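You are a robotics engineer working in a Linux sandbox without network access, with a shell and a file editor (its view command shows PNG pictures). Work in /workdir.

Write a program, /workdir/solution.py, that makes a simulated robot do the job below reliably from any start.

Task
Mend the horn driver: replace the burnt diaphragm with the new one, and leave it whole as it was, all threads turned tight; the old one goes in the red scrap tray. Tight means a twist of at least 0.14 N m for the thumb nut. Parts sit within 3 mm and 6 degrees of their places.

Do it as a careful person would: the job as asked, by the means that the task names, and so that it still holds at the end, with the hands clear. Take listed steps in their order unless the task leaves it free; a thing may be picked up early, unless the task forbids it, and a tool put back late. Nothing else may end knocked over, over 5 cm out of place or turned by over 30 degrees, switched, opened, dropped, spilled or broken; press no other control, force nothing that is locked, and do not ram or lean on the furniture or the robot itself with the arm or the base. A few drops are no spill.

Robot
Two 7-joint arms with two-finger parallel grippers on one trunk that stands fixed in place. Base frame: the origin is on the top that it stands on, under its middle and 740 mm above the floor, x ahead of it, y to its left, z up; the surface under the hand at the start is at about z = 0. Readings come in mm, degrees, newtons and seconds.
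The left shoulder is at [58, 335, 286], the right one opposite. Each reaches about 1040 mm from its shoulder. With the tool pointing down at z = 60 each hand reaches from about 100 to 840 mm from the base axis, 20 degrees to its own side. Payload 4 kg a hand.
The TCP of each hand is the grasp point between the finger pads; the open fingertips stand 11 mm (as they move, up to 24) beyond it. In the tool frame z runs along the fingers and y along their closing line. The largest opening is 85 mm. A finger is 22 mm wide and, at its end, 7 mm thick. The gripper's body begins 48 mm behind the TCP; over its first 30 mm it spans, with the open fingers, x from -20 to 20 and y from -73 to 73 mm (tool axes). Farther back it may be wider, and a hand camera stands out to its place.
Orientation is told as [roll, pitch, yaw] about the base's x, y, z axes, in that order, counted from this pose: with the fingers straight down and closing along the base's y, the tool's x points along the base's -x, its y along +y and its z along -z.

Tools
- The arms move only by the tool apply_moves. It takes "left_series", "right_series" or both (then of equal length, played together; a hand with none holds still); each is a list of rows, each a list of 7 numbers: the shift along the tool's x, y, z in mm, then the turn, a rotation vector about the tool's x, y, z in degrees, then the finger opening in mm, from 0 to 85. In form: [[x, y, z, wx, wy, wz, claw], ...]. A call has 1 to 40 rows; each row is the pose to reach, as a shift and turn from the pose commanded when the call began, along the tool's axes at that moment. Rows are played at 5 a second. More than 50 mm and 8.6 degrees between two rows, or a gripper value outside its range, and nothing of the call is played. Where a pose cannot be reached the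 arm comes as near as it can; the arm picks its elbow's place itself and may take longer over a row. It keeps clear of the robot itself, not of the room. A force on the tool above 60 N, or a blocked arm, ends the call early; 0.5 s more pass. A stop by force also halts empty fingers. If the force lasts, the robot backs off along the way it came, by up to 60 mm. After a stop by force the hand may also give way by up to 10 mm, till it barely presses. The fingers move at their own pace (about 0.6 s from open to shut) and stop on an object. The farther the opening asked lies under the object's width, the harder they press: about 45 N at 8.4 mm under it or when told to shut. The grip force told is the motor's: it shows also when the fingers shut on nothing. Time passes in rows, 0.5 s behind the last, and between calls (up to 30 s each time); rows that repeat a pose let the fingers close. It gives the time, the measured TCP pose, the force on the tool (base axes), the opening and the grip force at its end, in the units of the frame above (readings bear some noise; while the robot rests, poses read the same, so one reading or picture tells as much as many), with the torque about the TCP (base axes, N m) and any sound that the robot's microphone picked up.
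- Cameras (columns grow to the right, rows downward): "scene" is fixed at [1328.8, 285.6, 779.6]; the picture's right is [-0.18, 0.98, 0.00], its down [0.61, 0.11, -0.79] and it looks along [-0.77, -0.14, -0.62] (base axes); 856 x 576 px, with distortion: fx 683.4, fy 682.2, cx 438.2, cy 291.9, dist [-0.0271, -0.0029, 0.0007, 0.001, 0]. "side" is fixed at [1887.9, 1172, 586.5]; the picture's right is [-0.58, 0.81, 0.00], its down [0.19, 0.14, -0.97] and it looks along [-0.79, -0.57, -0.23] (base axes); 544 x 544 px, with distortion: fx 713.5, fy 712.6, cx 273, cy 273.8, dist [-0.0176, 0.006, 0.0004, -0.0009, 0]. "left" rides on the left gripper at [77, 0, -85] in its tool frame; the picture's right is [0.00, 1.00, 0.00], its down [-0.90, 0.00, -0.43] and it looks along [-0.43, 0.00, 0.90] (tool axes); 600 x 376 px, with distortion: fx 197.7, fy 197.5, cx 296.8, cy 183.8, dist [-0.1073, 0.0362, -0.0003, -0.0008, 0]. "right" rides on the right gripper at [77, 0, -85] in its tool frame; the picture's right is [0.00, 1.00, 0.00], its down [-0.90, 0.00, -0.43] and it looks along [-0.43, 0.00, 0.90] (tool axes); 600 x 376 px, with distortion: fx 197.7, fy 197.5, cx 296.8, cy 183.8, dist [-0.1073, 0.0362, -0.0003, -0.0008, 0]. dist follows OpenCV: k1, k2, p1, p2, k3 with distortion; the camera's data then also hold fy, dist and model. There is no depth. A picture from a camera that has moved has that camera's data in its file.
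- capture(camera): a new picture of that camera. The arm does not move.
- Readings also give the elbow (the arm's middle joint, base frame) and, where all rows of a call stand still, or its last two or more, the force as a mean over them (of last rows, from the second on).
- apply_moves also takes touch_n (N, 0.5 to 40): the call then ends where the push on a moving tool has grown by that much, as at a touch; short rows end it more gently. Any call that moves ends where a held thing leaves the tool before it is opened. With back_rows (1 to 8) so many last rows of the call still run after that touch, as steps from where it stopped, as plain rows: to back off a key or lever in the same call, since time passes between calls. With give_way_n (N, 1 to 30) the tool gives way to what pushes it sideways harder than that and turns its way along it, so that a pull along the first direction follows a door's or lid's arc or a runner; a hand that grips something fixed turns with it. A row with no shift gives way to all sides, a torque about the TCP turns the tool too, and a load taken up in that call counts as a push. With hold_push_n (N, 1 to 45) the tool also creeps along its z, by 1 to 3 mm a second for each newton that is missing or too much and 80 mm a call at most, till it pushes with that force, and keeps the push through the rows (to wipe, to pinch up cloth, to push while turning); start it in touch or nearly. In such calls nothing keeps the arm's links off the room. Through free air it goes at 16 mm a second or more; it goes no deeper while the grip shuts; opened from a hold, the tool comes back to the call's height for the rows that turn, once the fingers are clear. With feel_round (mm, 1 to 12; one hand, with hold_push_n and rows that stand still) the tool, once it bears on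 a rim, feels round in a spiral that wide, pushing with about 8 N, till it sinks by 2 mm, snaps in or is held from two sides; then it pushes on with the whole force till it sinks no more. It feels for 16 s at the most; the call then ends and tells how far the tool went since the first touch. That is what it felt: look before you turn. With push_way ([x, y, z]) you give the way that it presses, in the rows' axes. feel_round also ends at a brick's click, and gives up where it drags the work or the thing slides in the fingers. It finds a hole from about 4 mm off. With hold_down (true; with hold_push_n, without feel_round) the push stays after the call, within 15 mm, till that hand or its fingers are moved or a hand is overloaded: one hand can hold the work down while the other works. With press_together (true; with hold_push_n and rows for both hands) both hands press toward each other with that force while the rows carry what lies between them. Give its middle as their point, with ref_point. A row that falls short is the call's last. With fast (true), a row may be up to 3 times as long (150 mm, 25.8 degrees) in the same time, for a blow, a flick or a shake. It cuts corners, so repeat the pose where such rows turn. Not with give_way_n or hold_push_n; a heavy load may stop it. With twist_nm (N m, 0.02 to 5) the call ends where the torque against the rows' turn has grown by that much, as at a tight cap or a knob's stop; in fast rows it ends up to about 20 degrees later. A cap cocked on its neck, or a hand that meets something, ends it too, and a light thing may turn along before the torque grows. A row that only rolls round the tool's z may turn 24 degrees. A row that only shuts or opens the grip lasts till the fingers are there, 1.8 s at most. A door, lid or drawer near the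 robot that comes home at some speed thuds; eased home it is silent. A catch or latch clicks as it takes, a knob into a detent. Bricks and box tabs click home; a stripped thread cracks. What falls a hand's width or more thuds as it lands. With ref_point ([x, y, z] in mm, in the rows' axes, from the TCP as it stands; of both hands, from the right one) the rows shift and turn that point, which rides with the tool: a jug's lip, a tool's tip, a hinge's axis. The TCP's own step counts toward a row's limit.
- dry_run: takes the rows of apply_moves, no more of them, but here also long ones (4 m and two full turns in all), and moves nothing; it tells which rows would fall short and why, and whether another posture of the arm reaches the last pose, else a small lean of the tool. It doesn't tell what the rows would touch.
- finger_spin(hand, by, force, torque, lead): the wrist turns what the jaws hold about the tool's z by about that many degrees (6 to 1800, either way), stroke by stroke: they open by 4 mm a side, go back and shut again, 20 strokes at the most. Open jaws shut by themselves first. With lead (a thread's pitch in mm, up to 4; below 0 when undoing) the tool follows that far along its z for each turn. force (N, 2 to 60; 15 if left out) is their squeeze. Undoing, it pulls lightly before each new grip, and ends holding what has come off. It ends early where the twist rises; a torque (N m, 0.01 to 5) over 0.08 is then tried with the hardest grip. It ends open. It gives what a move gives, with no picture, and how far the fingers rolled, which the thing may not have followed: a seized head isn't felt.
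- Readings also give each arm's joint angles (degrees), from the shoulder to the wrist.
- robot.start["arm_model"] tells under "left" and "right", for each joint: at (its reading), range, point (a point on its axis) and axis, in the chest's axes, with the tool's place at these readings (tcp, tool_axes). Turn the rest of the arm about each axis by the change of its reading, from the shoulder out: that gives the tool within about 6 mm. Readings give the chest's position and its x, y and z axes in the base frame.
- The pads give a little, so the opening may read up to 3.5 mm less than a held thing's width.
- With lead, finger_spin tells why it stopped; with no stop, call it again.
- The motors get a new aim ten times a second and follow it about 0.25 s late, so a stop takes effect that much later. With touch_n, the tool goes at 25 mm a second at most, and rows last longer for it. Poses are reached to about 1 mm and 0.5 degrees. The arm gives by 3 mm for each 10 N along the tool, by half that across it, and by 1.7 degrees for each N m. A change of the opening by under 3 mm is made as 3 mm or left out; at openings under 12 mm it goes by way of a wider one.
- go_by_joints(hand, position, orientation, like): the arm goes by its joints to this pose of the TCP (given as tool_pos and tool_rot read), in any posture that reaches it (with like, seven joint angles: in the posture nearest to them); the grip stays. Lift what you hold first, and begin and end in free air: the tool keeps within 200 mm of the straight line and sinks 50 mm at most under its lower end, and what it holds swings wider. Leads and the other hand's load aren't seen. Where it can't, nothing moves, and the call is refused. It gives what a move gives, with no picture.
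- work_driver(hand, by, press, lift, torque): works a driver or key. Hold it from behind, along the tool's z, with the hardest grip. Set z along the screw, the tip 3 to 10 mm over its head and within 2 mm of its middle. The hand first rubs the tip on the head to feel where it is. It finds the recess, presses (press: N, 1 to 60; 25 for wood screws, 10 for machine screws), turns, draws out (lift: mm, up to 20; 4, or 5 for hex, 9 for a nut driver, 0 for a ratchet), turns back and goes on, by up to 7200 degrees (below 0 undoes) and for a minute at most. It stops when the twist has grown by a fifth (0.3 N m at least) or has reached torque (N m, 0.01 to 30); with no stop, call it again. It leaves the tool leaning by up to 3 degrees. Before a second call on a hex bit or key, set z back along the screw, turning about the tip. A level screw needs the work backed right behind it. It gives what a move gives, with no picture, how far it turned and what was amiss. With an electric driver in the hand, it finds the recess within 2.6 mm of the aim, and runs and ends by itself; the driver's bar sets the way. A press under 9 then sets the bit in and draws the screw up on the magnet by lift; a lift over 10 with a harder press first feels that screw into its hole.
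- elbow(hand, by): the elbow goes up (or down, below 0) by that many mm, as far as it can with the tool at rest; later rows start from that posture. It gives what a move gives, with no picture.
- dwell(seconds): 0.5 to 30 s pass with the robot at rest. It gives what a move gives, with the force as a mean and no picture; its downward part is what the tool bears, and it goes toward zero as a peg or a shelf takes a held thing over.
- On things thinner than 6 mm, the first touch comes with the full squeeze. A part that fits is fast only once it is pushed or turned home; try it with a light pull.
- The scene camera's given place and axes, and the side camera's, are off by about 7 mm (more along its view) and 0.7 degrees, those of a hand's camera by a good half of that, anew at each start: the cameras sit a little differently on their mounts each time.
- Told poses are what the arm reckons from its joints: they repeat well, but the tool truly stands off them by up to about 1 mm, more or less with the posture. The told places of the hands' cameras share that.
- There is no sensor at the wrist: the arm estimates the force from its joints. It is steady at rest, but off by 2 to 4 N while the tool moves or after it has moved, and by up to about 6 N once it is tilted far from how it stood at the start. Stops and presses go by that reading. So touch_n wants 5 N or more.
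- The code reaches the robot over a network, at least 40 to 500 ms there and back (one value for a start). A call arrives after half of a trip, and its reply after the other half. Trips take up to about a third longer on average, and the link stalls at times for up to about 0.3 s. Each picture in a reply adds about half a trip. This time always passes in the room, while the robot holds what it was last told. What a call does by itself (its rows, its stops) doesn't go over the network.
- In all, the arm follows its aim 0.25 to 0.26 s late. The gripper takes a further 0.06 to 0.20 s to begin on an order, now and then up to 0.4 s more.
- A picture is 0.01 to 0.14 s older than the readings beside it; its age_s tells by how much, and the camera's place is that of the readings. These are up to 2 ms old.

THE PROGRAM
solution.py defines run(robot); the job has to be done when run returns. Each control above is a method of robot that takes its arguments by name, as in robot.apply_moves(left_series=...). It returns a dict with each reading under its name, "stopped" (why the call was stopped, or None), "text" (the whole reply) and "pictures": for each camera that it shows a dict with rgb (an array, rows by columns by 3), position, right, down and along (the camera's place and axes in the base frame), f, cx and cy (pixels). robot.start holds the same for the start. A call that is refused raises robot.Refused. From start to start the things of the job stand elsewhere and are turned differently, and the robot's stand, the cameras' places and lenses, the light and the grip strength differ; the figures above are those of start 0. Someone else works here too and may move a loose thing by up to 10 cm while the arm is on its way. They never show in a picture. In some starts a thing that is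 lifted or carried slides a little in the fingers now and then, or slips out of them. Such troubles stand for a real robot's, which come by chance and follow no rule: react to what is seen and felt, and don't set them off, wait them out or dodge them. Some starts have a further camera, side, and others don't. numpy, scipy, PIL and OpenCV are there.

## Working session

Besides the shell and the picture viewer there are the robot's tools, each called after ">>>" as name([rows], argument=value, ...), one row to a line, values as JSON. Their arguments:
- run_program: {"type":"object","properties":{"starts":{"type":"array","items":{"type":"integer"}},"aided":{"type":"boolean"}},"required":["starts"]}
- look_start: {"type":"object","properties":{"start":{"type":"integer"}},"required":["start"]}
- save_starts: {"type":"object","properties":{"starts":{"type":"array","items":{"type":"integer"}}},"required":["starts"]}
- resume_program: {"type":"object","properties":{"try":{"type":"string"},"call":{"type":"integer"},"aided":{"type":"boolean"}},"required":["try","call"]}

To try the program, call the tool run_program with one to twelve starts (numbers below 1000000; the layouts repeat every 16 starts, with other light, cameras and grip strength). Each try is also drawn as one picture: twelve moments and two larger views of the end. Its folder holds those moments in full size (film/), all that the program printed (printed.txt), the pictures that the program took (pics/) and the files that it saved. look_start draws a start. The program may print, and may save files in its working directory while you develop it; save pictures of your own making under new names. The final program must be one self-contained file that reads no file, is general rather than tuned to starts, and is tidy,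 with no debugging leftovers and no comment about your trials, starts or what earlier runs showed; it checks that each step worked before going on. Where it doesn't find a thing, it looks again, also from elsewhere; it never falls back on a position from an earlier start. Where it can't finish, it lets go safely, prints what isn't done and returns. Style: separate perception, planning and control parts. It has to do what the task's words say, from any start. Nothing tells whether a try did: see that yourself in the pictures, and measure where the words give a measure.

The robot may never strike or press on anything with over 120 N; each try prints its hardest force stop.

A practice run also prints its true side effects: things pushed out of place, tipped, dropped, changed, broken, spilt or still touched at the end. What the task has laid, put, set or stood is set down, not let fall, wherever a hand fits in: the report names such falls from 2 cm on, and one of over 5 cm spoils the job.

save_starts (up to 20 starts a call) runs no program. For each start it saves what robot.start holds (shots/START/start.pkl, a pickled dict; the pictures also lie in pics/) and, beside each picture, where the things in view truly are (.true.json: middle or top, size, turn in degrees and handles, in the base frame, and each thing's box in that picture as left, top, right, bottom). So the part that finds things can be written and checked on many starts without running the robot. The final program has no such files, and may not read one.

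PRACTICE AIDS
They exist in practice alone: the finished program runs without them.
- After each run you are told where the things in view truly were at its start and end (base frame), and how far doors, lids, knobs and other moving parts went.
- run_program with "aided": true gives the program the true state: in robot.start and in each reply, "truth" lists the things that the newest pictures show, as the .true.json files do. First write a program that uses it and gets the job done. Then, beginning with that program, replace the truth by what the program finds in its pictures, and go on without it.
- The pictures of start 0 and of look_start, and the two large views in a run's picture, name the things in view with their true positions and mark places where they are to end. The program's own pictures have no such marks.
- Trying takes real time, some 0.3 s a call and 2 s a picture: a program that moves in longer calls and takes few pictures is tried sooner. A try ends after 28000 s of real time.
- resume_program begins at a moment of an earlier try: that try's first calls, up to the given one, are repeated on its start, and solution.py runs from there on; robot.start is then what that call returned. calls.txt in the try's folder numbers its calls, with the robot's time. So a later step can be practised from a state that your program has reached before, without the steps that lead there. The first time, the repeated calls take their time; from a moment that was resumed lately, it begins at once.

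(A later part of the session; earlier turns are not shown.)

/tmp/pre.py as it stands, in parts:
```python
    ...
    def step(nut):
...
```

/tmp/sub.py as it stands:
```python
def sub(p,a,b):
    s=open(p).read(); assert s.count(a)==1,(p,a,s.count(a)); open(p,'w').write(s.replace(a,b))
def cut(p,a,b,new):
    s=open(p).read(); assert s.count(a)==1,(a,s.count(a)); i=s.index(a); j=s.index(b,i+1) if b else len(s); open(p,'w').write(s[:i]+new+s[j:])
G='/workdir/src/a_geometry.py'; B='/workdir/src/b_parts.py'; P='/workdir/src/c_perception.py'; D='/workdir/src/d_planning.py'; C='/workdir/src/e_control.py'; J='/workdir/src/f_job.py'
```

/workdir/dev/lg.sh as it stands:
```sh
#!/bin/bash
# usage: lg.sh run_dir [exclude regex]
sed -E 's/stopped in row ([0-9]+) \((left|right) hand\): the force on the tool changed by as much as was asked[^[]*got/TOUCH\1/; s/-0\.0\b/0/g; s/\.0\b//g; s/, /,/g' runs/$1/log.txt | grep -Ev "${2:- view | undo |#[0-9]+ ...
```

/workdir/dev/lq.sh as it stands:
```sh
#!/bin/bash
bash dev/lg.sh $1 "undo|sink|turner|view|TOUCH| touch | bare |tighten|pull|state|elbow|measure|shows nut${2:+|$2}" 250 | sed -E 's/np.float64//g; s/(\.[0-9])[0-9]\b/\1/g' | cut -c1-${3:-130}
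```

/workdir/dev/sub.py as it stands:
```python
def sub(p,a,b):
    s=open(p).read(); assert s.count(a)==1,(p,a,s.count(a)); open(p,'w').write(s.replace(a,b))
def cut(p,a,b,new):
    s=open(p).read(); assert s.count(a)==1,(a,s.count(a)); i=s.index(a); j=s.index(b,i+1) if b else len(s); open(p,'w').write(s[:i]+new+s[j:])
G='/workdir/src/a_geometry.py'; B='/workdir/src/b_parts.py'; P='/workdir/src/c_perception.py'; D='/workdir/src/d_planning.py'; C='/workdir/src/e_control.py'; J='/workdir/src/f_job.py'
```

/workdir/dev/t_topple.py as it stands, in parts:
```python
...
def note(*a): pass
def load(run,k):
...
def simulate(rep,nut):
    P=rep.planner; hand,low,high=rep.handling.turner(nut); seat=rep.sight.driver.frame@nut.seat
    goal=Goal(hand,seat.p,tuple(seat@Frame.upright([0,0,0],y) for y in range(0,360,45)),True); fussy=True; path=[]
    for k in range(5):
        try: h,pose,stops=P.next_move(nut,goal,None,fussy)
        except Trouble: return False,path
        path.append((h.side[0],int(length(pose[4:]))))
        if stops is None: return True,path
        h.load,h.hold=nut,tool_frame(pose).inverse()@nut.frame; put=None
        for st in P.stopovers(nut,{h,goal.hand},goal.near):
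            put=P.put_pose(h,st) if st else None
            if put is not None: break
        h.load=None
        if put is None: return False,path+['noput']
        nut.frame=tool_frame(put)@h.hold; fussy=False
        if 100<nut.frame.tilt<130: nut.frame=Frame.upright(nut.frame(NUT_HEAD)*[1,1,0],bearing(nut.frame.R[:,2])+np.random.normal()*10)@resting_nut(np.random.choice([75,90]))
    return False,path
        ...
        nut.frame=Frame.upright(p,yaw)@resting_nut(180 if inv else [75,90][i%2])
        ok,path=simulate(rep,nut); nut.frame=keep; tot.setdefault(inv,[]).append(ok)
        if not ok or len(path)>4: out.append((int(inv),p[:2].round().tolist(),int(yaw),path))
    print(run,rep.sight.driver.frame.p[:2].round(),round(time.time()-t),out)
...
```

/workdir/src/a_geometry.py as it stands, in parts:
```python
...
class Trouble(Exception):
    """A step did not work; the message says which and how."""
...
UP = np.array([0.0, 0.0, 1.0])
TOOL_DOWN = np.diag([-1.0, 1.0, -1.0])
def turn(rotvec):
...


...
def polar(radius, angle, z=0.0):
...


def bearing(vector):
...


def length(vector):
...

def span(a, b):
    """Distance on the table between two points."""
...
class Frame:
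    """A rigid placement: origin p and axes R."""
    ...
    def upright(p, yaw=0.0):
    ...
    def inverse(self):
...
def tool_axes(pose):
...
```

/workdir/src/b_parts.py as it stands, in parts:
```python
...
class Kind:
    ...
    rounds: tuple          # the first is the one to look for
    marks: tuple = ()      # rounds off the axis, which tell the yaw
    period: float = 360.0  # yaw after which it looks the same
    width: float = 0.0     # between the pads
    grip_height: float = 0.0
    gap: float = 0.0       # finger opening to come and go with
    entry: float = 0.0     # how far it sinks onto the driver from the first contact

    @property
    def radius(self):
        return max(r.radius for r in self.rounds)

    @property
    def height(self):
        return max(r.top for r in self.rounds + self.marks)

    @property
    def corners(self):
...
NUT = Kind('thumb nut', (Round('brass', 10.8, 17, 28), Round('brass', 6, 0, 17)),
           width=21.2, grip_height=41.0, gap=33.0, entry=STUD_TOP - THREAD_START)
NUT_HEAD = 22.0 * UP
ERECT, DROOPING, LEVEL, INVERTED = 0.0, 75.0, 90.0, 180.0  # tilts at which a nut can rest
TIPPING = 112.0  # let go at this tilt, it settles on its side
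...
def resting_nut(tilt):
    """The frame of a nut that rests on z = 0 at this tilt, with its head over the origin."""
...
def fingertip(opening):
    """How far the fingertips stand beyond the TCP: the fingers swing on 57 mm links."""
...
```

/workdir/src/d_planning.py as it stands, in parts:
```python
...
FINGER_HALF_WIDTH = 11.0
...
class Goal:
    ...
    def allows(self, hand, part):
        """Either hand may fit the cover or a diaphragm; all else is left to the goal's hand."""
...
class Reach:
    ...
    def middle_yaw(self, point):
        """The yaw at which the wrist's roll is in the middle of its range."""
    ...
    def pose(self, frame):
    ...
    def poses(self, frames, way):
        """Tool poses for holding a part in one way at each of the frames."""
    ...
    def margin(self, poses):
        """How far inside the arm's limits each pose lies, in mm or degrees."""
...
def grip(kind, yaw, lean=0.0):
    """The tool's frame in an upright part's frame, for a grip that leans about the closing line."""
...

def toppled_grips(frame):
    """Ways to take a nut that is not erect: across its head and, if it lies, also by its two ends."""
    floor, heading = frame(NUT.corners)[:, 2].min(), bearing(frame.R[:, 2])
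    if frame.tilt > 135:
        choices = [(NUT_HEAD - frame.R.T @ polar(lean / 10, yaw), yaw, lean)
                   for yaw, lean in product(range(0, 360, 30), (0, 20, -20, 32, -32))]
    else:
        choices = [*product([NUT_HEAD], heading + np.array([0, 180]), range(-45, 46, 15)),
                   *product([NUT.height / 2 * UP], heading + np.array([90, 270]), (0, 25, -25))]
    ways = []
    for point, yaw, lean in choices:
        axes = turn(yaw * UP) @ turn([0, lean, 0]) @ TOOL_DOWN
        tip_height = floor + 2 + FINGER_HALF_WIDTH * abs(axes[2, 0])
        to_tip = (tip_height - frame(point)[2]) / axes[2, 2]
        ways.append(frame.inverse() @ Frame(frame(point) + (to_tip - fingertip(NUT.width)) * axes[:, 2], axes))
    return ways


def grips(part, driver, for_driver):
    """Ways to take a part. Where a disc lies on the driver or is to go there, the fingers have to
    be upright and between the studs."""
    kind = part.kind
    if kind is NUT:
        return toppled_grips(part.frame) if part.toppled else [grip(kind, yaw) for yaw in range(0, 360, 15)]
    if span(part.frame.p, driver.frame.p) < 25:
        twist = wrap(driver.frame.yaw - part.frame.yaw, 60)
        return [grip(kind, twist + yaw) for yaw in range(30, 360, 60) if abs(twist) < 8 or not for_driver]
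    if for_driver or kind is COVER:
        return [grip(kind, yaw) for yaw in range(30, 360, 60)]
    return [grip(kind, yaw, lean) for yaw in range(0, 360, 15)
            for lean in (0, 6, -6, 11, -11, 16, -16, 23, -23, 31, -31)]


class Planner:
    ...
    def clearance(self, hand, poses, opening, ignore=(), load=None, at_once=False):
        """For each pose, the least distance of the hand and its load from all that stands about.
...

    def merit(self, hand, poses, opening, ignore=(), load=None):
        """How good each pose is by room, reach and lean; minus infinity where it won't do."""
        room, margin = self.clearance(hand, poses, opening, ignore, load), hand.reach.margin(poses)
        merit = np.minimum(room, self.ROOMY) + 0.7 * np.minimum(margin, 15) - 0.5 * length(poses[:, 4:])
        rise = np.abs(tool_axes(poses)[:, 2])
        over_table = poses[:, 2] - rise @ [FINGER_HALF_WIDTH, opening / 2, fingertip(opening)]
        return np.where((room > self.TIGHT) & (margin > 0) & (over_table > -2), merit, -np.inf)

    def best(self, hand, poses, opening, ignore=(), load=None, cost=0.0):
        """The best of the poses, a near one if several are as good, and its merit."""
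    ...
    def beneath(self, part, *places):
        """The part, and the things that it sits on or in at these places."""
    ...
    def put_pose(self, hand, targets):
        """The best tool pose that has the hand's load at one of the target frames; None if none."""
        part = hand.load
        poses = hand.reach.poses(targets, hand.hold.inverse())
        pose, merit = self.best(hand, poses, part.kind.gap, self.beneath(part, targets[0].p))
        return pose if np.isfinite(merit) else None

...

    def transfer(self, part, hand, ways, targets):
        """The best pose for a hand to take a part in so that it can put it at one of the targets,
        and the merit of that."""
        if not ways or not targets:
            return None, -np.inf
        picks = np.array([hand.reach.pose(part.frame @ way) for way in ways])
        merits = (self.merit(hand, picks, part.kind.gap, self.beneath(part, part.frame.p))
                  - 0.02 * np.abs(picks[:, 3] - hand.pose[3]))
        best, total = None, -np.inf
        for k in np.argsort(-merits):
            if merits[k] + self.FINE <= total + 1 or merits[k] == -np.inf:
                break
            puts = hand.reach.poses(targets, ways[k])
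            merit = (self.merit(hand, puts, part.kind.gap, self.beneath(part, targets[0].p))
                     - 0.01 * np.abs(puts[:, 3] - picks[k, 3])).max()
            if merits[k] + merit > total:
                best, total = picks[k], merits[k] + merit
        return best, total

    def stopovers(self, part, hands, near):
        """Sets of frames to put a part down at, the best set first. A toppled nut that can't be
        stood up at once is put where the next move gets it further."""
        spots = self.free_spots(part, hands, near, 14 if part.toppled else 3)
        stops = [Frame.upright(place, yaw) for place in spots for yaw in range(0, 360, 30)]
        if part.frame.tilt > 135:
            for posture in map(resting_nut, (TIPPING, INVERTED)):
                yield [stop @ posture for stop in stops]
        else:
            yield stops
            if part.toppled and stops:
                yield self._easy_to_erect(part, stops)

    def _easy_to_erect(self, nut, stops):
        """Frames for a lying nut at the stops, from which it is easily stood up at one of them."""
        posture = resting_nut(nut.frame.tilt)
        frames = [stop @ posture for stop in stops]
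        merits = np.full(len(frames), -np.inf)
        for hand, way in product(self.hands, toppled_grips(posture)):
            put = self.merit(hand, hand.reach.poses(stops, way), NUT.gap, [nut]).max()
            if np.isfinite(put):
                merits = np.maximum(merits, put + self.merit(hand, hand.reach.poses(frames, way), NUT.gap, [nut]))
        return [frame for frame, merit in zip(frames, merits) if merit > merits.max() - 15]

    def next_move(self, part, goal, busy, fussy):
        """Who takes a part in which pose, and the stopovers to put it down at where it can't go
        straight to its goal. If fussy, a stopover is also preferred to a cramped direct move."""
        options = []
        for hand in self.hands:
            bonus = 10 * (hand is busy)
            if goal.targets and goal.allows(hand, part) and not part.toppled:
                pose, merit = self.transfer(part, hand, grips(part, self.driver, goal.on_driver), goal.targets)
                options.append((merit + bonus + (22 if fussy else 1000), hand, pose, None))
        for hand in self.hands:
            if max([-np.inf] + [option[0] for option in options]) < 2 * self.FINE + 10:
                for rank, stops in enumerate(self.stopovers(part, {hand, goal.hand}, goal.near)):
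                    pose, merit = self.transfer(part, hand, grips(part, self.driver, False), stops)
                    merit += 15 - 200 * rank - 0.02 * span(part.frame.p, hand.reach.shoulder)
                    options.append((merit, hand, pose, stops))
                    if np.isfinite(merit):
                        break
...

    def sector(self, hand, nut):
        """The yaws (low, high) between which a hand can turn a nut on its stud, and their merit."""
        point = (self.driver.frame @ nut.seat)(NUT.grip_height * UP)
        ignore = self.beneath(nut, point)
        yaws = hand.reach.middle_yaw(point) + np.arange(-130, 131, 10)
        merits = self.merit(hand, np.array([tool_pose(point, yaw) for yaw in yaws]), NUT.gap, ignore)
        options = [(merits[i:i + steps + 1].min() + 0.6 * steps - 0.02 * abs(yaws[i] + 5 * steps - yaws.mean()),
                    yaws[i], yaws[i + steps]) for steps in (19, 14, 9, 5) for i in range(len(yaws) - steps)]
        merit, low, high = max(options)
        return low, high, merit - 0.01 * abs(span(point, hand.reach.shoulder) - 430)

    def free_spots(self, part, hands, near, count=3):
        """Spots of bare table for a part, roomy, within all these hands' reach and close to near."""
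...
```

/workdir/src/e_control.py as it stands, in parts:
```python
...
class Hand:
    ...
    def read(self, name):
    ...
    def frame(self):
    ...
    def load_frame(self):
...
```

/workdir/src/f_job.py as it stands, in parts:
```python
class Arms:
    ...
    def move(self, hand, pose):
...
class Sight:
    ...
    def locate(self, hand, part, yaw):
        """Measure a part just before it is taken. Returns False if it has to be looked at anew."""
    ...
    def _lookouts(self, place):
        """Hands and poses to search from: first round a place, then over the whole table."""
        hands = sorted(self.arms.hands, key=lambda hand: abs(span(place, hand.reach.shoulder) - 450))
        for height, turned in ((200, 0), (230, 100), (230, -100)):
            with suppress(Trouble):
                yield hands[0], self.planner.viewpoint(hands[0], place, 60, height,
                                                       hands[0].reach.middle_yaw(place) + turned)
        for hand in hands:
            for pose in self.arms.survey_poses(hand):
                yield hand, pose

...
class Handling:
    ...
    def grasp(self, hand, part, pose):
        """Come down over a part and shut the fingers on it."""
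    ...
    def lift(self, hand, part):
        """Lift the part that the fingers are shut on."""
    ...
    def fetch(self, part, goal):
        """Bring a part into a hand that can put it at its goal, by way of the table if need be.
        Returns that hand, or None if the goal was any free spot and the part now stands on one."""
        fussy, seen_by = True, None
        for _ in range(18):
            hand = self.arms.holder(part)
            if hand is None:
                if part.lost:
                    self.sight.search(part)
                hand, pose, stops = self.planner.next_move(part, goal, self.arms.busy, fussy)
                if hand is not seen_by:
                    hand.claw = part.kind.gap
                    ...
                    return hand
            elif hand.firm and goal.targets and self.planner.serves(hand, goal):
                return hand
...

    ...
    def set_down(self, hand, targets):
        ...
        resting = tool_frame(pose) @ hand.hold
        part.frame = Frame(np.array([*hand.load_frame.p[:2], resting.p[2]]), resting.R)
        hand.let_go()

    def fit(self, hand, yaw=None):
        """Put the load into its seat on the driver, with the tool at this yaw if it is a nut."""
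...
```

```bash
cd /workdir; bash dev/lq.sh 019_start1 'search|[0-9] nut \[|spot|held' 110
```

```text
  460.2 straighten [259.8,675.6,379.7,-120.1,0.2,0.0] [-57.6,11.4,3.1,80.2,-0.5,88.1,0.8]
  472.8 REPOS [285.5,82.3,28.6,-221.0,19.7,22.6] -8.4
  482.4 grasp thumb nut 1 21.1 38.2
  491.8 down thumb nut 1 0.7 [2.4,0.4,0.7]
  494.3 NOW INVERTED
  502.4 move thumb nut 1 [('right',(94.6),True)] [350,30,41,-60,0,0]
  507.2 move thumb nut 1 [('right',(-inf),False),('right',(-127.5),False),('left',(-inf),False),('left',(-126.
  545.6 calibrate [0.2,-0.4,1.3,0.2,-0.3,-0.4,-0.1,0.0,0.0,0.4] [1,0.9,0.9,0.9,0.8]
  555.3 move thumb nut 1 [('right',(-inf),False),('right',(-129.9),False),('left',(-inf),False),('left',(-126.
  562 grasp thumb nut 1 21.1 31.4
  571.5 down thumb nut 1 -0.1 [1.5,0.6,1.2]
  574.2 move thumb nut 1 [('right',(-inf),False),('right',(-129.9),False),('left',(-inf),False),('left',(-126.
  578.6 move thumb nut 1 [('right',(-inf),False),('right',(-129.9),False),('left',(-inf),False),('left',(-126.
  585.5 grasp thumb nut 1 21.1 31.3
  595.2 down thumb nut 1 -0.0 [0.5,0.7,0.9]
  597.7 move thumb nut 1 [('right',(-inf),False),('right',(-129.9),False),('left',(-inf),False),('left',(-126.
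  602.2 move thumb nut 1 [('right',(-inf),False),('right',(-129.9),False),('left',(-inf),False),('left',(-126.
  609 grasp thumb nut 1 21.1 31.3
  618.9 down thumb nut 1 -0.1 [0.6,0.5,0.6]
  621.6 move thumb nut 1 [('right',(-inf),False),('right',(-129.9),False),('left',(-inf),False),('left',(-126.
  626.1 move thumb nut 1 [('right',(-inf),False),('right',(-129.9),False),('left',(-inf),False),('left',(-126.
  633.2 grasp thumb nut 1 21.1 38.5
  642.9 down thumb nut 1 -0.1 [1.2,1.2,1]
  645.4 move thumb nut 1 [('right',(-inf),False),('right',(-129.9),False),('left',(-inf),False),('left',(-126.
  649.9 move thumb nut 1 [('right',(-inf),False),('right',(-129.9),False),('left',(-inf),False),('left',(-126.
  656.8 grasp thumb nut 1 21.1 31.3
  666.5 down thumb nut 1 -0.2 [1.3,1.7,1.1]
  669.1 move thumb nut 1 [('right',(-inf),False),('right',(-129.9),False),('left',(-inf),False),('left',(-126.
  673.5 move thumb nut 1 [('right',(-inf),False),('right',(-129.9),False),('left',(-inf),False),('left',(-126.
  680.3 grasp thumb nut 1 21.1 30.9
  690 down thumb nut 1 0.1 [1.2,1,1.1]
  692.8 move thumb nut 1 [('right',(-inf),False),('right',(-129.9),False),('left',(-inf),False),('left',(-126.
  697.3 move thumb nut 1 [('right',(-inf),False),('right',(-129.9),False),('left',(-inf),False),('left',(-126.
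  704.9 grasp thumb nut 1 21.1 38.2
  714.6 down thumb nut 1 -0.1 [1.6,0,1.5]
  717.2 move thumb nut 1 [('right',(-inf),False),('right',(-129.9),False),('left',(-inf),False),('left',(-126.
  721.6 move thumb nut 1 [('right',(-inf),False),('right',(-129.9),False),('left',(-inf),False),('left',(-126.
  728.4 grasp thumb nut 1 21.1 31.2
  738.1 down thumb nut 1 -0.2 [1.1,0.1,0.5]
  740.7 move thumb nut 1 [('right',(-inf),False),('right',(-129.9),False),('left',(-inf),False),('left',(-126.
  745.2 TROUBLE the thumb nut 1 cannot be got hold of
  748.4 move thumb nut 1 [('right',(-inf),False),('right',(-129.9),False),('left',(-inf),False),('left',(-126.
  752.8 move thumb nut 1 [('right',(-inf),False),('right',(-129.9),False),('left',(-inf),False),('left',(-126.
  759.4 grasp thumb nut 1 21.1 31.4
  770.3 down thumb nut 1 0.0 [2.4,0.3,1.1]
  772.8 move thumb nut 1 [('right',(-inf),False),('right',(-153.1),False),('left',(33),False)] [400.6,324.9,28
  778.3 move thumb nut 1 [('right',(-inf),False),('right',(-153.1),False),('left',(34.2),False)] [401.0,325.4,
  785.2 grasp thumb nut 1 21.1 30.7
  795.4 down thumb nut 1 0.2 [1.1,1,1.3]
  798 move thumb nut 1 [('right',(-inf),False),('right',(-inf),False),('left',(-inf),False),('left',(-inf),Fal
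  798 TROUBLE no hand can take the thumb nut 1 and put it where it belongs
  802.3 move thumb nut 1 [('right',(-inf),False),('right',(-inf),False),('left',(-inf),False),('left',(-inf),F
  802.3 TROUBLE no hand can take the thumb nut 1 and put it where it belongs
  806.6 move thumb nut 1 [('right',(-inf),False),('right',(-inf),False),('left',(-inf),False),('left',(-inf),F
  806.6 TROUBLE no hand can take the thumb nut 1 and put it where it belongs
  811 move thumb nut 1 [('right',(-inf),False),('right',(-inf),False),('left',(-inf),False),('left',(-inf),Fal
  811 TROUBLE no hand can take the thumb nut 1 and put it where it belongs
  815.4 move thumb nut 1 [('right',(-inf),False),('right',(-inf),False),('left',(-inf),False),('left',(-inf),F
  815.4 TROUBLE no hand can take the thumb nut 1 and put it where it belongs
  815.4 move thumb nut 2 [('left',(78.8),True),('right',(74.8),False),('left',(73),False)] [214.8,145.5,41,-30
  822.5 move thumb nut 2 [('left',(79.4),True),('right',(74.5),False),('left',(73.4),False)] [215.9,145.8,41,-
  830.9 grasp thumb nut 2 21.1 30.7
  835.7 DROP
  846.2 move thumb nut 2 [('left',-inf,True),('right',(-inf),False),('left',(-inf),False)] None
  846.2 TROUBLE no hand can take the thumb nut 2 and put it where it belongs
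  846.2 move thumb nut 2 [('left',-inf,True),('right',(-inf),False),('left',(-inf),False)] None
  846.2 TROUBLE no hand can take the thumb nut 2 and put it where it belongs
  846.2 move thumb nut 2 [('left',-inf,True),('right',(-inf),False),('left',(-inf),False)] None
  846.2 TROUBLE no hand can take the thumb nut 2 and put it where it belongs
  846.2 move thumb nut 2 [('left',-inf,True),('right',(-inf),False),('left',(-inf),False)] None
  846.2 TROUBLE no hand can take the thumb nut 2 and put it where it belongs
  846.2 move thumb nut 2 [('left',-inf,True),('right',(-inf),False),('left',(-inf),False)] None
  846.2 TROUBLE no hand can take the thumb nut 2 and put it where it belongs
  846.2 move thumb nut 2 [('left',-inf,True),('right',(-inf),False),('left',(-inf),False)] None
  846.2 TROUBLE no hand can take the thumb nut 2 and put it where it belongs
  846.2 move thumb nut 3 [('left',(93.8),True)] [260.2,25.2,41,-120,0,0]
  851.2 move thumb nut 3 [('left',(94.4),True)] [260.9,25.4,41,-120,0,0]
  857.7 grasp thumb nut 3 21.1 38.3
  861.9 DROP
  877 move thumb nut 3 [('left',(77.1),True),('right',(69.4),False),('left',(73.8),False)] [245,165,41,-120,0,
  898.5 move thumb nut 3 [('right',(-inf),False),('right',(-137),False),('left',(31.4),False)] [237.6,151.7,28
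  919.1 grasp thumb nut 3 21.8 32.1
  931.1 down thumb nut 3 -0.3 [1.3,1,0.8]
  933.6 move thumb nut 3 [('left',(1071.9),True)] [335.3,-124.8,41,-105,0,0]
  937.9 move thumb nut 3 [('left',(1071.2),True)] [335.5,-125.6,41,-210,0,0]
  946.6 grasp thumb nut 3 21.8 38.7
  958.8 fit thumb nut 3 [-0.0,-0.3,0.0] [1.2,0.8,1.4]
  958.8 FITTED thumb nut 3
  968.5 down thumb nut 3 0.6 [2.5,0.4,0.8]
```

```bash
cd /workdir && cat > /tmp/y.py <<'E'
exec(open('/workdir/dev/t_topple.py').read())
rep=load('014_start1',4); P=rep.planner; nut=rep.sight.nuts[0]
nut.frame=Frame.upright([350,30,0])@resting_nut(180)
h=P.hands[0]; ways=toppled_grips(nut.frame); spots=P.free_spots(nut,{h,P.hands[1]},P.driver.frame.p,14); print(np.array(spots)[:,:2].tolist())
stops=next(P.stopovers(nut,{h,P.hands[1]},P.driver.frame.p))
for h in P.hands:
  for w in ways[:5]:
    puts=h.reach.poses(stops,w); room=P.clearance(h,puts,33,[nut]); mar=h.reach.margin(puts)
    rise=np.abs(tool_axes(puts)[:,2]); ot=puts[:,2]-rise@[11,16.5,fingertip(33)]
    print(h.side,length(puts[0,4:]).round(),(room>4).sum(),(mar>0).sum(),ot[0].round(1),((room>4)&(mar>0)).sum())
  print([int(np.isfinite(P.merit(h,h.reach.poses(stops,w),33,[nut])).any()) for w in ways]); print([int(x) for x in np.isfinite(P.merit(h,np.array([h.reach.pose(nut.frame@w) for w in ways]),33,[nut]))])
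print(P.heights[135:150:2,234:250:2].astype(int))
E
python3 /tmp/y.py | tr -d ','
```

```text
[[350.0 25.0] [380.0 130.0] [305.0 -50.0] [350.0 -110.0] [260.0 -110.0] [380.0 295.0] [395.0 -35.0] [230.0 -35.0] [545.0 130.0] [215.0 70.0] [410.0 -155.0] [305.0 -170.0] [170.0 10.0] [455.0 115.0]]
right 68.0 0 66 0.9 0
right 48.0 0 92 2.6 0
right 88.0 0 46 3.1 0
right 36.0 92 99 5.3 44
right 100.0 0 29 -4.3 0
[0 0 0 1 0 0 0 0 1 0 0 0 0 0 0 0 0 0 0 0 0 0 0 0 0 0 0 0 0 1 0 0 1 0 1 0 0 0 0 1 0 0 0 0 0 0 0 0 0 0 0 0 0 0 0 0 0 0 1 0]
[1 0 1 0 0 0 0 0 0 0 0 0 0 0 0 1 0 0 0 0 1 1 0 1 0 0 1 0 1 0 0 1 0 0 0 0 0 0 0 0 1 0 1 0 1 1 0 1 0 1 1 1 1 1 1 1 0 1 0 1]
left 68.0 0 67 0.9 0
left 48.0 0 92 2.6 0
left 88.0 0 43 3.1 0
left 36.0 91 110 5.3 56
left 100.0 0 28 -4.3 0
[0 0 0 1 0 0 0 0 1 0 0 0 0 0 0 0 0 0 0 0 0 0 0 0 0 0 0 0 0 1 1 0 1 0 1 0 0 0 0 1 0 0 0 0 0 0 0 0 0 0 0 0 0 0 0 0 0 0 1 0]
[1 0 0 0 0 1 0 1 0 1 1 1 1 1 1 1 0 1 0 1 1 0 0 0 0 0 0 0 0 0 0 0 0 0 0 0 1 0 1 0 1 1 1 1 1 1 0 0 0 0 0 0 0 0 0 0 0 0 0 0]
[[0 0 0 0 0 0 0 0]
 [0 0 0 0 0 0 0 0]
 [0 0 0 0 0 0 0 0]
 [0 0 0 0 0 0 0 0]
 [0 0 0 0 0 0 0 0]
 [0 0 0 0 0 0 0 0]
 [0 0 0 0 0 0 0 0]
 [0 0 0 0 0 0 0 0]]
```

```bash
cd /workdir && python3 - <<'E'
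exec(open('/workdir/dev/sub.py').read())
cut(D,"def toppled_grips(frame):","def grips(",'''def loose_nut_grips(frame):
    """Ways to take a nut however it rests: across its head and, if it lies, also by its two ends.
    A leaning hand takes it a little off centre, to keep away from what stands beside it."""
    floor, heading = frame(NUT.corners)[:, 2].min(), bearing(frame.R[:, 2])
    if 45 < frame.tilt < 135:
        choices = [*product([NUT_HEAD], heading + np.array([0, 180]), range(-45, 46, 15), [0.0]),
                   *product([NUT.height / 2 * UP], heading + np.array([90, 270]), (0, 25, -25), [0.16])]
    else:
        choices = product([NUT_HEAD], range(0, 360, 20), (0, 20, -20, 32, -32), [0.2 if frame.tilt < 45 else -0.1])
    ways = []
    for point, yaw, lean, aside in choices:
        axes = turn(yaw * UP) @ turn([0, lean, 0]) @ TOOL_DOWN
        aim = frame(point) + polar(aside * lean, yaw)
        tip_height = max(aim[2] - 7, floor + 2 + FINGER_HALF_WIDTH * abs(axes[2, 0]))
        to_tip = (tip_height - aim[2]) / axes[2, 2]
        ways.append(frame.inverse() @ Frame(aim + (to_tip - fingertip(NUT.width)) * axes[:, 2], axes))
    return ways


def squared(kind, way):
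    """A nut is round, so a grip across it may as well close along its y and point to its x."""
    if kind is not NUT or abs(way.R[2, 1]) > 0.7:
        return way
    way = Frame.upright([0, 0, 0], 90 - bearing(way.R[:, 1])) @ way
    return way if way.R[0, 2] > -0.01 else Frame.upright([0, 0, 0], 180) @ way


''')
sub(D,"        return toppled_grips(part.frame) if part.toppled else [grip(kind, yaw) for yaw in range(0, 360, 15)]\n","        return [grip(kind, yaw) for yaw in range(0, 360, 15)] if for_driver else loose_nut_grips(part.frame)\n")
sub(D,"hand.reach.poses(targets, hand.hold.inverse())","hand.reach.poses(targets, squared(part.kind, hand.hold.inverse()))")
sub(D,"hand.reach.poses(targets, ways[k])","hand.reach.poses(targets, squared(part.kind, ways[k]))")
sub(D,"    def merit(self, hand, poses, opening, ignore=(), load=None):","    def merit(self, hand, poses, opening, ignore=(), load=None, least_room=TIGHT):")
sub(D,"(room > self.TIGHT) &","(room > least_room) &")
sub(D,"    def transfer(self, part, hand, ways, targets):","    def transfer(self, part, hand, ways, targets, least_room):")
sub(D,'''        merits = (self.merit(hand, picks, part.kind.gap, self.beneath(part, part.frame.p))
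''','''        merits = (self.merit(hand, picks, part.kind.gap, self.beneath(part, part.frame.p), least_room=least_room)
''')
cut(D,"    def stopovers(self, part, hands, near):","    def sector(",'''    def stopovers(self, part, hands, near):
        """Sets of frames to put a part down at, the best set first. A toppled nut that can't be
        turned upward at once is put where the next move can do so."""
        spots = self.free_spots(part, hands, near, 14 if part.toppled else 3)
        stops = [Frame.upright(place, yaw) for place in spots for yaw in range(0, 360, 30)]
        turned = [stop @ resting_nut(TIPPING) for stop in stops] if part.frame.tilt > 135 else stops
        yield turned
        if part.toppled and stops:
            yield self._leading_to(turned, part, stops)

    def _leading_to(self, targets, nut, stops):
        """Frames at the stops for a nut as it rests now, from which it is easily taken to a target."""
        posture = resting_nut(nut.frame.tilt)
        frames = [stop @ posture for stop in stops]
        merits = np.full(len(frames), -np.inf)
        for hand, way in product(self.hands, loose_nut_grips(posture)[:20]):
            put = self.merit(hand, hand.reach.poses(targets, squared(NUT, way)), NUT.gap, [nut]).max()
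            if np.isfinite(put):
                merits = np.maximum(merits, put + self.merit(hand, hand.reach.poses(frames, way), NUT.gap, [nut]))
        if nut.frame.tilt > 135:
            merits = np.repeat(merits.reshape(-1, 12).max(1), 12)
        return [frame for frame, merit in zip(frames, merits) if merit > merits.max() - 15]

    def next_move(self, part, goal, busy, fussy):
        """Who takes a part in which pose, and whether it can go straight to its goal from there.
        The map of obstacles errs on the safe side, so a cramped part gets less room step by step.
        The pose is None where nothing will do."""
        for least_room in (self.TIGHT, -3, -12):
            merit, hand, pose, direct = max(self._moves(part, goal, busy, fussy, least_room), key=lambda move: move[0])
            note('move', part.name, hand.side, merit, direct, pose, least_room)
            if np.isfinite(merit):
                return hand, pose, direct
        return min(self.hands, key=lambda hand: hand.reach.strain(part.frame.p)), None, False

    def _moves(self, part, goal, busy, fussy, least_room):
        """Merit, hand, pose and directness of the moves to choose from. If fussy, a stopover is
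        preferred to a cramped direct move."""
        moves = []
        for hand in self.hands:
            if goal.targets and goal.allows(hand, part) and not part.toppled:
                ways = grips(part, self.driver, goal.on_driver)
                pose, merit = self.transfer(part, hand, ways, goal.targets, least_room)
                moves.append((merit + 10 * (hand is busy) + (22 if fussy else 1000), hand, pose, True))
        for hand in self.hands:
            if any(move[0] > 2 * self.FINE + 10 for move in moves):
                break
            for rank, stops in enumerate(self.stopovers(part, {hand, goal.hand}, goal.near)):
                pose, merit = self.transfer(part, hand, grips(part, self.driver, False), stops, least_room)
                moves.append((merit + 15 - 200 * rank - 0.02 * span(part.frame.p, hand.reach.shoulder), hand, pose, False))
                if np.isfinite(merit):
                    break
        return moves

''')
sub(D,'''    @property
    def parked(self):''','''    def strain(self, point):
        """How far a point lies from the distance at which the arm works best."""
        return abs(span(point, self.shoulder) - 440)

    @property
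    def parked(self):''')
sub(D,"merit - 0.01 * abs(span(point, hand.reach.shoulder) - 430)","merit - 0.01 * hand.reach.strain(point)")
sub(J,"key=lambda hand: abs(span(place, hand.reach.shoulder) - 450))","key=lambda hand: hand.reach.strain(place))")
cut(J,"                hand, pose, stops = self.planner.next_move(","            elif hand.firm and",'''                hand, pose, direct = self.planner.next_move(part, goal, self.arms.busy, fussy)
                if hand is not seen_by:
                    hand.claw = part.kind.gap
                    yaw = hand.reach.middle_yaw(part.frame.p) if pose is None else pose[3]
                    seen_by = hand if self.sight.locate(hand, part, yaw) else None
                    continue
                if pose is None:
                    raise Trouble(f'no hand can take the {part.name} from where it is')
                self.grasp(hand, part, pose)
                self.lift(hand, part)
                if direct:
                    return hand
''')
sub(J,'''        part.frame = Frame(np.array([*hand.load_frame.p[:2], resting.p[2]]), resting.R)
''','''        part.frame = Frame(np.array([*hand.load_frame.p[:2], resting.p[2]]), resting.R)
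        if abs(resting.tilt - TIPPING) < 10:
            part.frame = Frame.upright(part.frame(NUT_HEAD) * [1, 1, 0], bearing(resting.R[:, 2])) @ resting_nut(LEVEL)
''')
s=open('/workdir/dev/t_topple.py').read()
s=s.replace('''        try: h,pose,stops=P.next_move(nut,goal,None,fussy)
        except Trouble: return False,path
''','''        h,pose,direct=P.next_move(nut,goal,None,fussy)
        if pose is None: return False,path
''').replace("if stops is None: return True","if direct: return True").replace("range(5):","range(6):").replace("len(path)>4","len(path)>5")
s=s.replace("        inv=i%4","        if 'WALL' in os.environ: p=rep.sight.driver.frame.p+polar(70,rng.uniform(0,360))\n        inv=i%4")
s=s.replace("        ok,path=sim","        if 'WALL' in os.environ: nut.frame=Frame.upright(p,bearing(p-rep.sight.driver.frame.p)+rng.choice([90,-90,0]))@resting_nut([0,75,90][i%3]); inv=i%3\n        ok,path=sim")
open('/workdir/dev/t_topple.py','w').write(s)
E
(INV=1 python3 dev/t_topple.py 4 014_start{2,3,5,6,7,8,9} & (WALL=1 python3 dev/t_topple.py 6 014_start{2,3,5,6,7,8,9};  python3 dev/t_topple.py 3 014_start{2,3,5,6,7,8,9}) >/tmp/o2; wait; cat /tmp/o2) 2>&1 | tr -d ',' | sed 's/np.float64//g' | cut -c1-250
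```

```text
014_start2 [334. 397.] 21 []
014_start3 [357. 263.] 22 []
014_start5 [407. 406.] 24 []
014_start6 [360. 169.] 15 []
014_start7 [365. 368.] 26 []
014_start8 [438. 282.] 22 []
014_start9 [286. 173.] 25 []
{True: ((1.0) 28)}
014_start2 [334. 397.] 20 [(1 [265.0 386.0] 111 [])]
014_start3 [357. 263.] 10 []
014_start5 [407. 406.] 23 []
014_start6 [360. 169.] 18 []
014_start7 [365. 368.] 19 []
014_start8 [438. 282.] 19 []
014_start9 [286. 173.] 11 []
{0: ((1.0) 14) 1: ((0.93) 14) 2: ((1.0) 14)}
014_start2 [334. 397.] 10 []
014_start3 [357. 263.] 10 []
014_start5 [407. 406.] 11 []
014_start6 [360. 169.] 7 []
014_start7 [365. 368.] 9 []
014_start8 [438. 282.] 5 []
014_start9 [286. 173.] 2 []
{False: ((1.0) 21)}
```

```bash
cd /workdir && wc -l src/*.py && cat src/a_geometry.py src/b_parts.py
```

```text
   134 src/a_geometry.py
   135 src/b_parts.py
   537 src/c_perception.py
   467 src/d_planning.py
   215 src/e_control.py
   644 src/f_job.py
    13 src/z_dev.py
    74 src/z_hooks.py
  2219 total
"""Mend the horn driver: swap its burnt diaphragm for the new one and close it up tight.

Parts: geometry, perception, planning, control and the job. Units are mm, degrees and newtons.
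"""
from contextlib import suppress
from copy import copy
from dataclasses import dataclass, replace
from itertools import product

import cv2
import numpy as np
from scipy import ndimage
from scipy.optimize import least_squares
from scipy.spatial.transform import Rotation


class Trouble(Exception):
    """A step did not work; the message says which and how."""


# ======================================================================================
# Geometry
# ======================================================================================

UP = np.array([0.0, 0.0, 1.0])
TOOL_DOWN = np.diag([-1.0, 1.0, -1.0])


def turn(rotvec):
    return Rotation.from_rotvec(rotvec, degrees=True).as_matrix()


def rotvec(matrix):
    return Rotation.from_matrix(matrix).as_rotvec(degrees=True)


def wrap(angle, period=360.0):
    return (angle + period / 2) % period - period / 2


def polar(radius, angle, z=0.0):
    a = np.radians(angle)
    return np.stack(np.broadcast_arrays(radius * np.cos(a), radius * np.sin(a), z), -1)


def bearing(vector):
    vector = np.asarray(vector)
    return np.degrees(np.arctan2(vector[..., 1], vector[..., 0]))


def length(vector):
    return np.linalg.norm(vector, axis=-1)


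def span(a, b):
    """Distance on the table between two points."""
    return length(np.asarray(a)[..., :2] - np.asarray(b)[..., :2])


def tipping(axis):
    """Rotation vector of the shortest turn that takes the vertical to this unit axis."""
    normal = np.cross(UP, axis)
    return normal / max(length(normal), 1e-9) * np.degrees(np.arccos(np.clip(axis[2], -1, 1)))


@dataclass
class Frame:
    """A rigid placement: origin p and axes R."""
    p: np.ndarray
    R: np.ndarray

    @staticmethod
    def upright(p, yaw=0.0):
        return Frame(np.array(p, float), turn(UP * yaw))

    def __call__(self, points):
        return np.asarray(points) @ self.R.T + self.p

    def __matmul__(self, other):
        return Frame(self(other.p), self.R @ other.R)

    def inverse(self):
        return Frame(-self.R.T @ self.p, self.R.T)

    def shifted(self, change):
        """Moved by change[:3] and turned about its origin by change[3:], in the outer axes."""
        return Frame(self.p + change[:3], turn(change[3:]) @ self.R)

    @property
    def yaw(self):
        return bearing((turn(-tipping(self.R[:, 2])) @ self.R)[:, 0])

    @property
    def tilt(self):
        return np.degrees(np.arccos(np.clip(self.R[2, 2], -1, 1)))


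# A tool pose is [x, y, z, yaw, lean_x, lean_y]: fingers down and turned by yaw, which counts
# whole turns of the wrist, then tipped by the lean, a level rotation vector.

def tool_pose(p, yaw, lean=(0.0, 0.0)):
    return np.array([*p, yaw, *lean[:2]], float)


def tool_axes(pose):
    pose = np.asarray(pose)
    lean = np.concatenate([pose[..., 4:], np.zeros_like(pose[..., :1])], -1)
    return turn(lean) @ turn(pose[..., 3:4] * UP) @ TOOL_DOWN


def tool_frame(pose):
    return Frame(pose[:3], tool_axes(pose))


def pose_of(frame, near_yaw):
    """The tool pose of a frame, with the yaw that lies nearest to near_yaw."""
    upright = Frame(frame.p, frame.R @ TOOL_DOWN)
    return tool_pose(frame.p, near_yaw + wrap(upright.yaw - near_yaw), tipping(upright.R[:, 2]))


def raised(pose, by):
    return pose + np.array([0, 0, by, 0, 0, 0])


def between(waypoints, step, turn_step):
    """Poses along straight legs through the waypoints, without the first."""
    poses = []
    for a, b in zip(waypoints, waypoints[1:]):
        change = b - a
        count = np.ceil(max(length(change[:3]) / step, length(change[3:]) / turn_step, 1e-6))
        poses += [a + change * k / count for k in range(1, int(count) + 1)]
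    return np.array(poses)


@dataclass(frozen=True)
class Round:
    """An upright cylinder of a part, in the part's own frame, and the cue that shows its edge."""
    cue: str
    radius: float
    foot: float
    top: float
    x: float = 0.0
    y: float = 0.0

    def at(self, point):
        return replace(self, foot=self.foot + point[2], top=self.top + point[2],
                       x=self.x + point[0], y=self.y + point[1])

    def rim(self, angles, z):
        return polar(self.radius, angles, z) + [self.x, self.y, 0]

    def holds(self, points, margin):
        return ((span(points, (self.x, self.y)) < self.radius + margin)
                & (points[..., 2] > self.foot - margin) & (points[..., 2] < self.top + margin))

    def edges(self, eye):
        """Samples of the edges that show from eye: points, tangents and outward directions."""
        angles = np.linspace(0, 360, int(np.clip(4 * self.radius, 20, 120)), endpoint=False)
        radial, along = polar(1, angles), polar(1, angles + 90)
        if self.foot == self.top or self.cue == 'steel':
            return self.rim(angles, self.top), along, radial
        centre = np.array([self.x, self.y, (self.foot + self.top) / 2])
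        flank_seen = ((eye - self.rim(angles, 0)) * radial).sum(1) > 0
        pieces = []
        for z, end_seen in ((self.top, eye[2] > self.top), (self.foot, eye[2] < self.foot)):
            keep = flank_seen != end_seen
            pieces.append((self.rim(angles[keep], z), along[keep], self.rim(angles[keep], z) - centre))
        if span(eye, centre) > self.radius:
            heights = np.arange(self.foot + 1.5, self.top - 1, 1.5)
            ones = np.ones((len(heights), 1))
            spread = np.degrees(np.arccos(self.radius / span(eye, centre)))
            for angle in bearing(eye - centre) + np.array([-spread, spread]):
                pieces.append((self.rim(angle, heights), ones * UP, ones * polar(1, angle)))
        return tuple(np.concatenate(column) for column in zip(*pieces))


@dataclass(frozen=True)
class Oblong(Round):
    """A level rectangle; radius is that of a disc of about its area."""
    half_sides: tuple = (0.0, 0.0)

    def edges(self, eye):
        pieces = []
        for k in range(4):
            outward, along = polar(1, 90.0 * k), polar(1, 90.0 * k + 90)
            steps = np.linspace(-0.65, 0.65, 6 + int(self.radius / 3))[:, None] * self.half_sides[1 - k % 2]
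            points = outward * self.half_sides[k % 2] + steps * along + [self.x, self.y, self.top]
            pieces.append((points, 0 * points + along, 0 * points + outward))
        return tuple(np.concatenate(column) for column in zip(*pieces))


@dataclass(frozen=True)
class Kind:
    """Shape of a part (origin: the middle of its foot) and how the fingers take it."""
    name: str
    rounds: tuple          # the first is the one to look for
    marks: tuple = ()      # rounds off the axis, which tell the yaw
    period: float = 360.0  # yaw after which it looks the same
    width: float = 0.0     # between the pads
    grip_height: float = 0.0
    gap: float = 0.0       # finger opening to come and go with
    entry: float = 0.0     # how far it sinks onto the driver from the first contact

    @property
    def radius(self):
        return max(r.radius for r in self.rounds)

    @property
    def height(self):
        return max(r.top for r in self.rounds + self.marks)

    @property
    def corners(self):
        return np.concatenate([one.rim(np.arange(0, 360, 45), z) for one in self.rounds for z in (one.foot, one.top)])

    def width_in(self, hold):
        """Its width between the pads, when held at this frame in the tool."""
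        return self.height if abs(hold.R[1, 2]) > 0.7 else self.width

    @property
    def shape(self):
        """The rounds whose edges can be seen."""
        return self.rounds + (() if isinstance(self.rounds[0], Oblong) else self.marks)


PLATE_TOP, FLANGE_TOP, STUD_TOP = 52.0, 57.0, 67.0
THREAD_START = 61.85
PITCH = 0.8
THREAD_TURN = 360 * (THREAD_START - FLANGE_TOP) / PITCH
STUDS = polar(42.0, np.array([90.0, 210.0, 330.0]))
MAT_TOP, TRAY_FLOOR, HOLDER_TOP = 12.0, 15.0, 20.0

NUT = Kind('thumb nut', (Round('brass', 10.8, 17, 28), Round('brass', 6, 0, 17)),
           width=21.2, grip_height=41.0, gap=33.0, entry=STUD_TOP - THREAD_START)
NUT_HEAD = 22.0 * UP
ERECT, DROOPING, LEVEL, INVERTED = 0.0, 75.0, 90.0, 180.0  # tilts at which a nut can rest
TIPPING = 112.0  # let go at this tilt, it settles on its side
COVER = Kind('cover', (Round('blue', 52, 0, 5), Round(None, 30.5, 5, 19)),
             tuple(Round('hole', 3, 5, 5).at(stud) for stud in STUDS), 120.0,
             width=60.8, grip_height=28.0, gap=74.0, entry=STUD_TOP - PLATE_TOP)
DIAPHRAGM = Kind('diaphragm', (Round('black', 25, 0, 12),),
                 (Oblong('red', 5, 13, 13, 0, -20.5, (5.5, 4.3)),),
                 width=50.0, grip_height=26.5, gap=62.0, entry=4.0)
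TRAY = Kind('scrap tray', (Oblong('red', 58, 21, 21, 0, 0, (57.5, 50)),),
            tuple(Round('red', 6, 21, 21, x, y) for x in (-49, 49) for y in (-41, 41)), 180.0)
OPEN_DRIVER = Kind('horn driver', (Round('steel', 54.5, 46, PLATE_TOP), Round('black', 57.5, 0, 46)),
                   (Round('red', 3.8, PLATE_TOP, PLATE_TOP, 0, -37),))


def closed_driver(nuts_on):
    """The driver with its cover on, and a nut on each stud whose flag is set."""
    marks = []
    for stud, on in zip(STUDS, nuts_on):
        marks.append(NUT.rounds[0].at(stud + UP * FLANGE_TOP) if on
                     else Round('stud', 2.4, FLANGE_TOP, STUD_TOP - 0.5).at(stud))
    return Kind('horn driver', tuple(r.at(UP * PLATE_TOP) for r in COVER.rounds), tuple(marks), 120.0)


def resting_nut(tilt):
    """The frame of a nut that rests on z = 0 at this tilt, with its head over the origin."""
    tilted = Frame(np.zeros(3), turn([0, tilt, 0]))
    return Frame(-np.array([tilted(NUT_HEAD)[0], 0, tilted(NUT.corners)[:, 2].min()]), tilted.R)


def fingertip(opening):
    """How far the fingertips stand beyond the TCP: the fingers swing on 57 mm links."""
    return np.sqrt(57.0 ** 2 - (opening / 2 - 5.5) ** 2) - 32.4
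```

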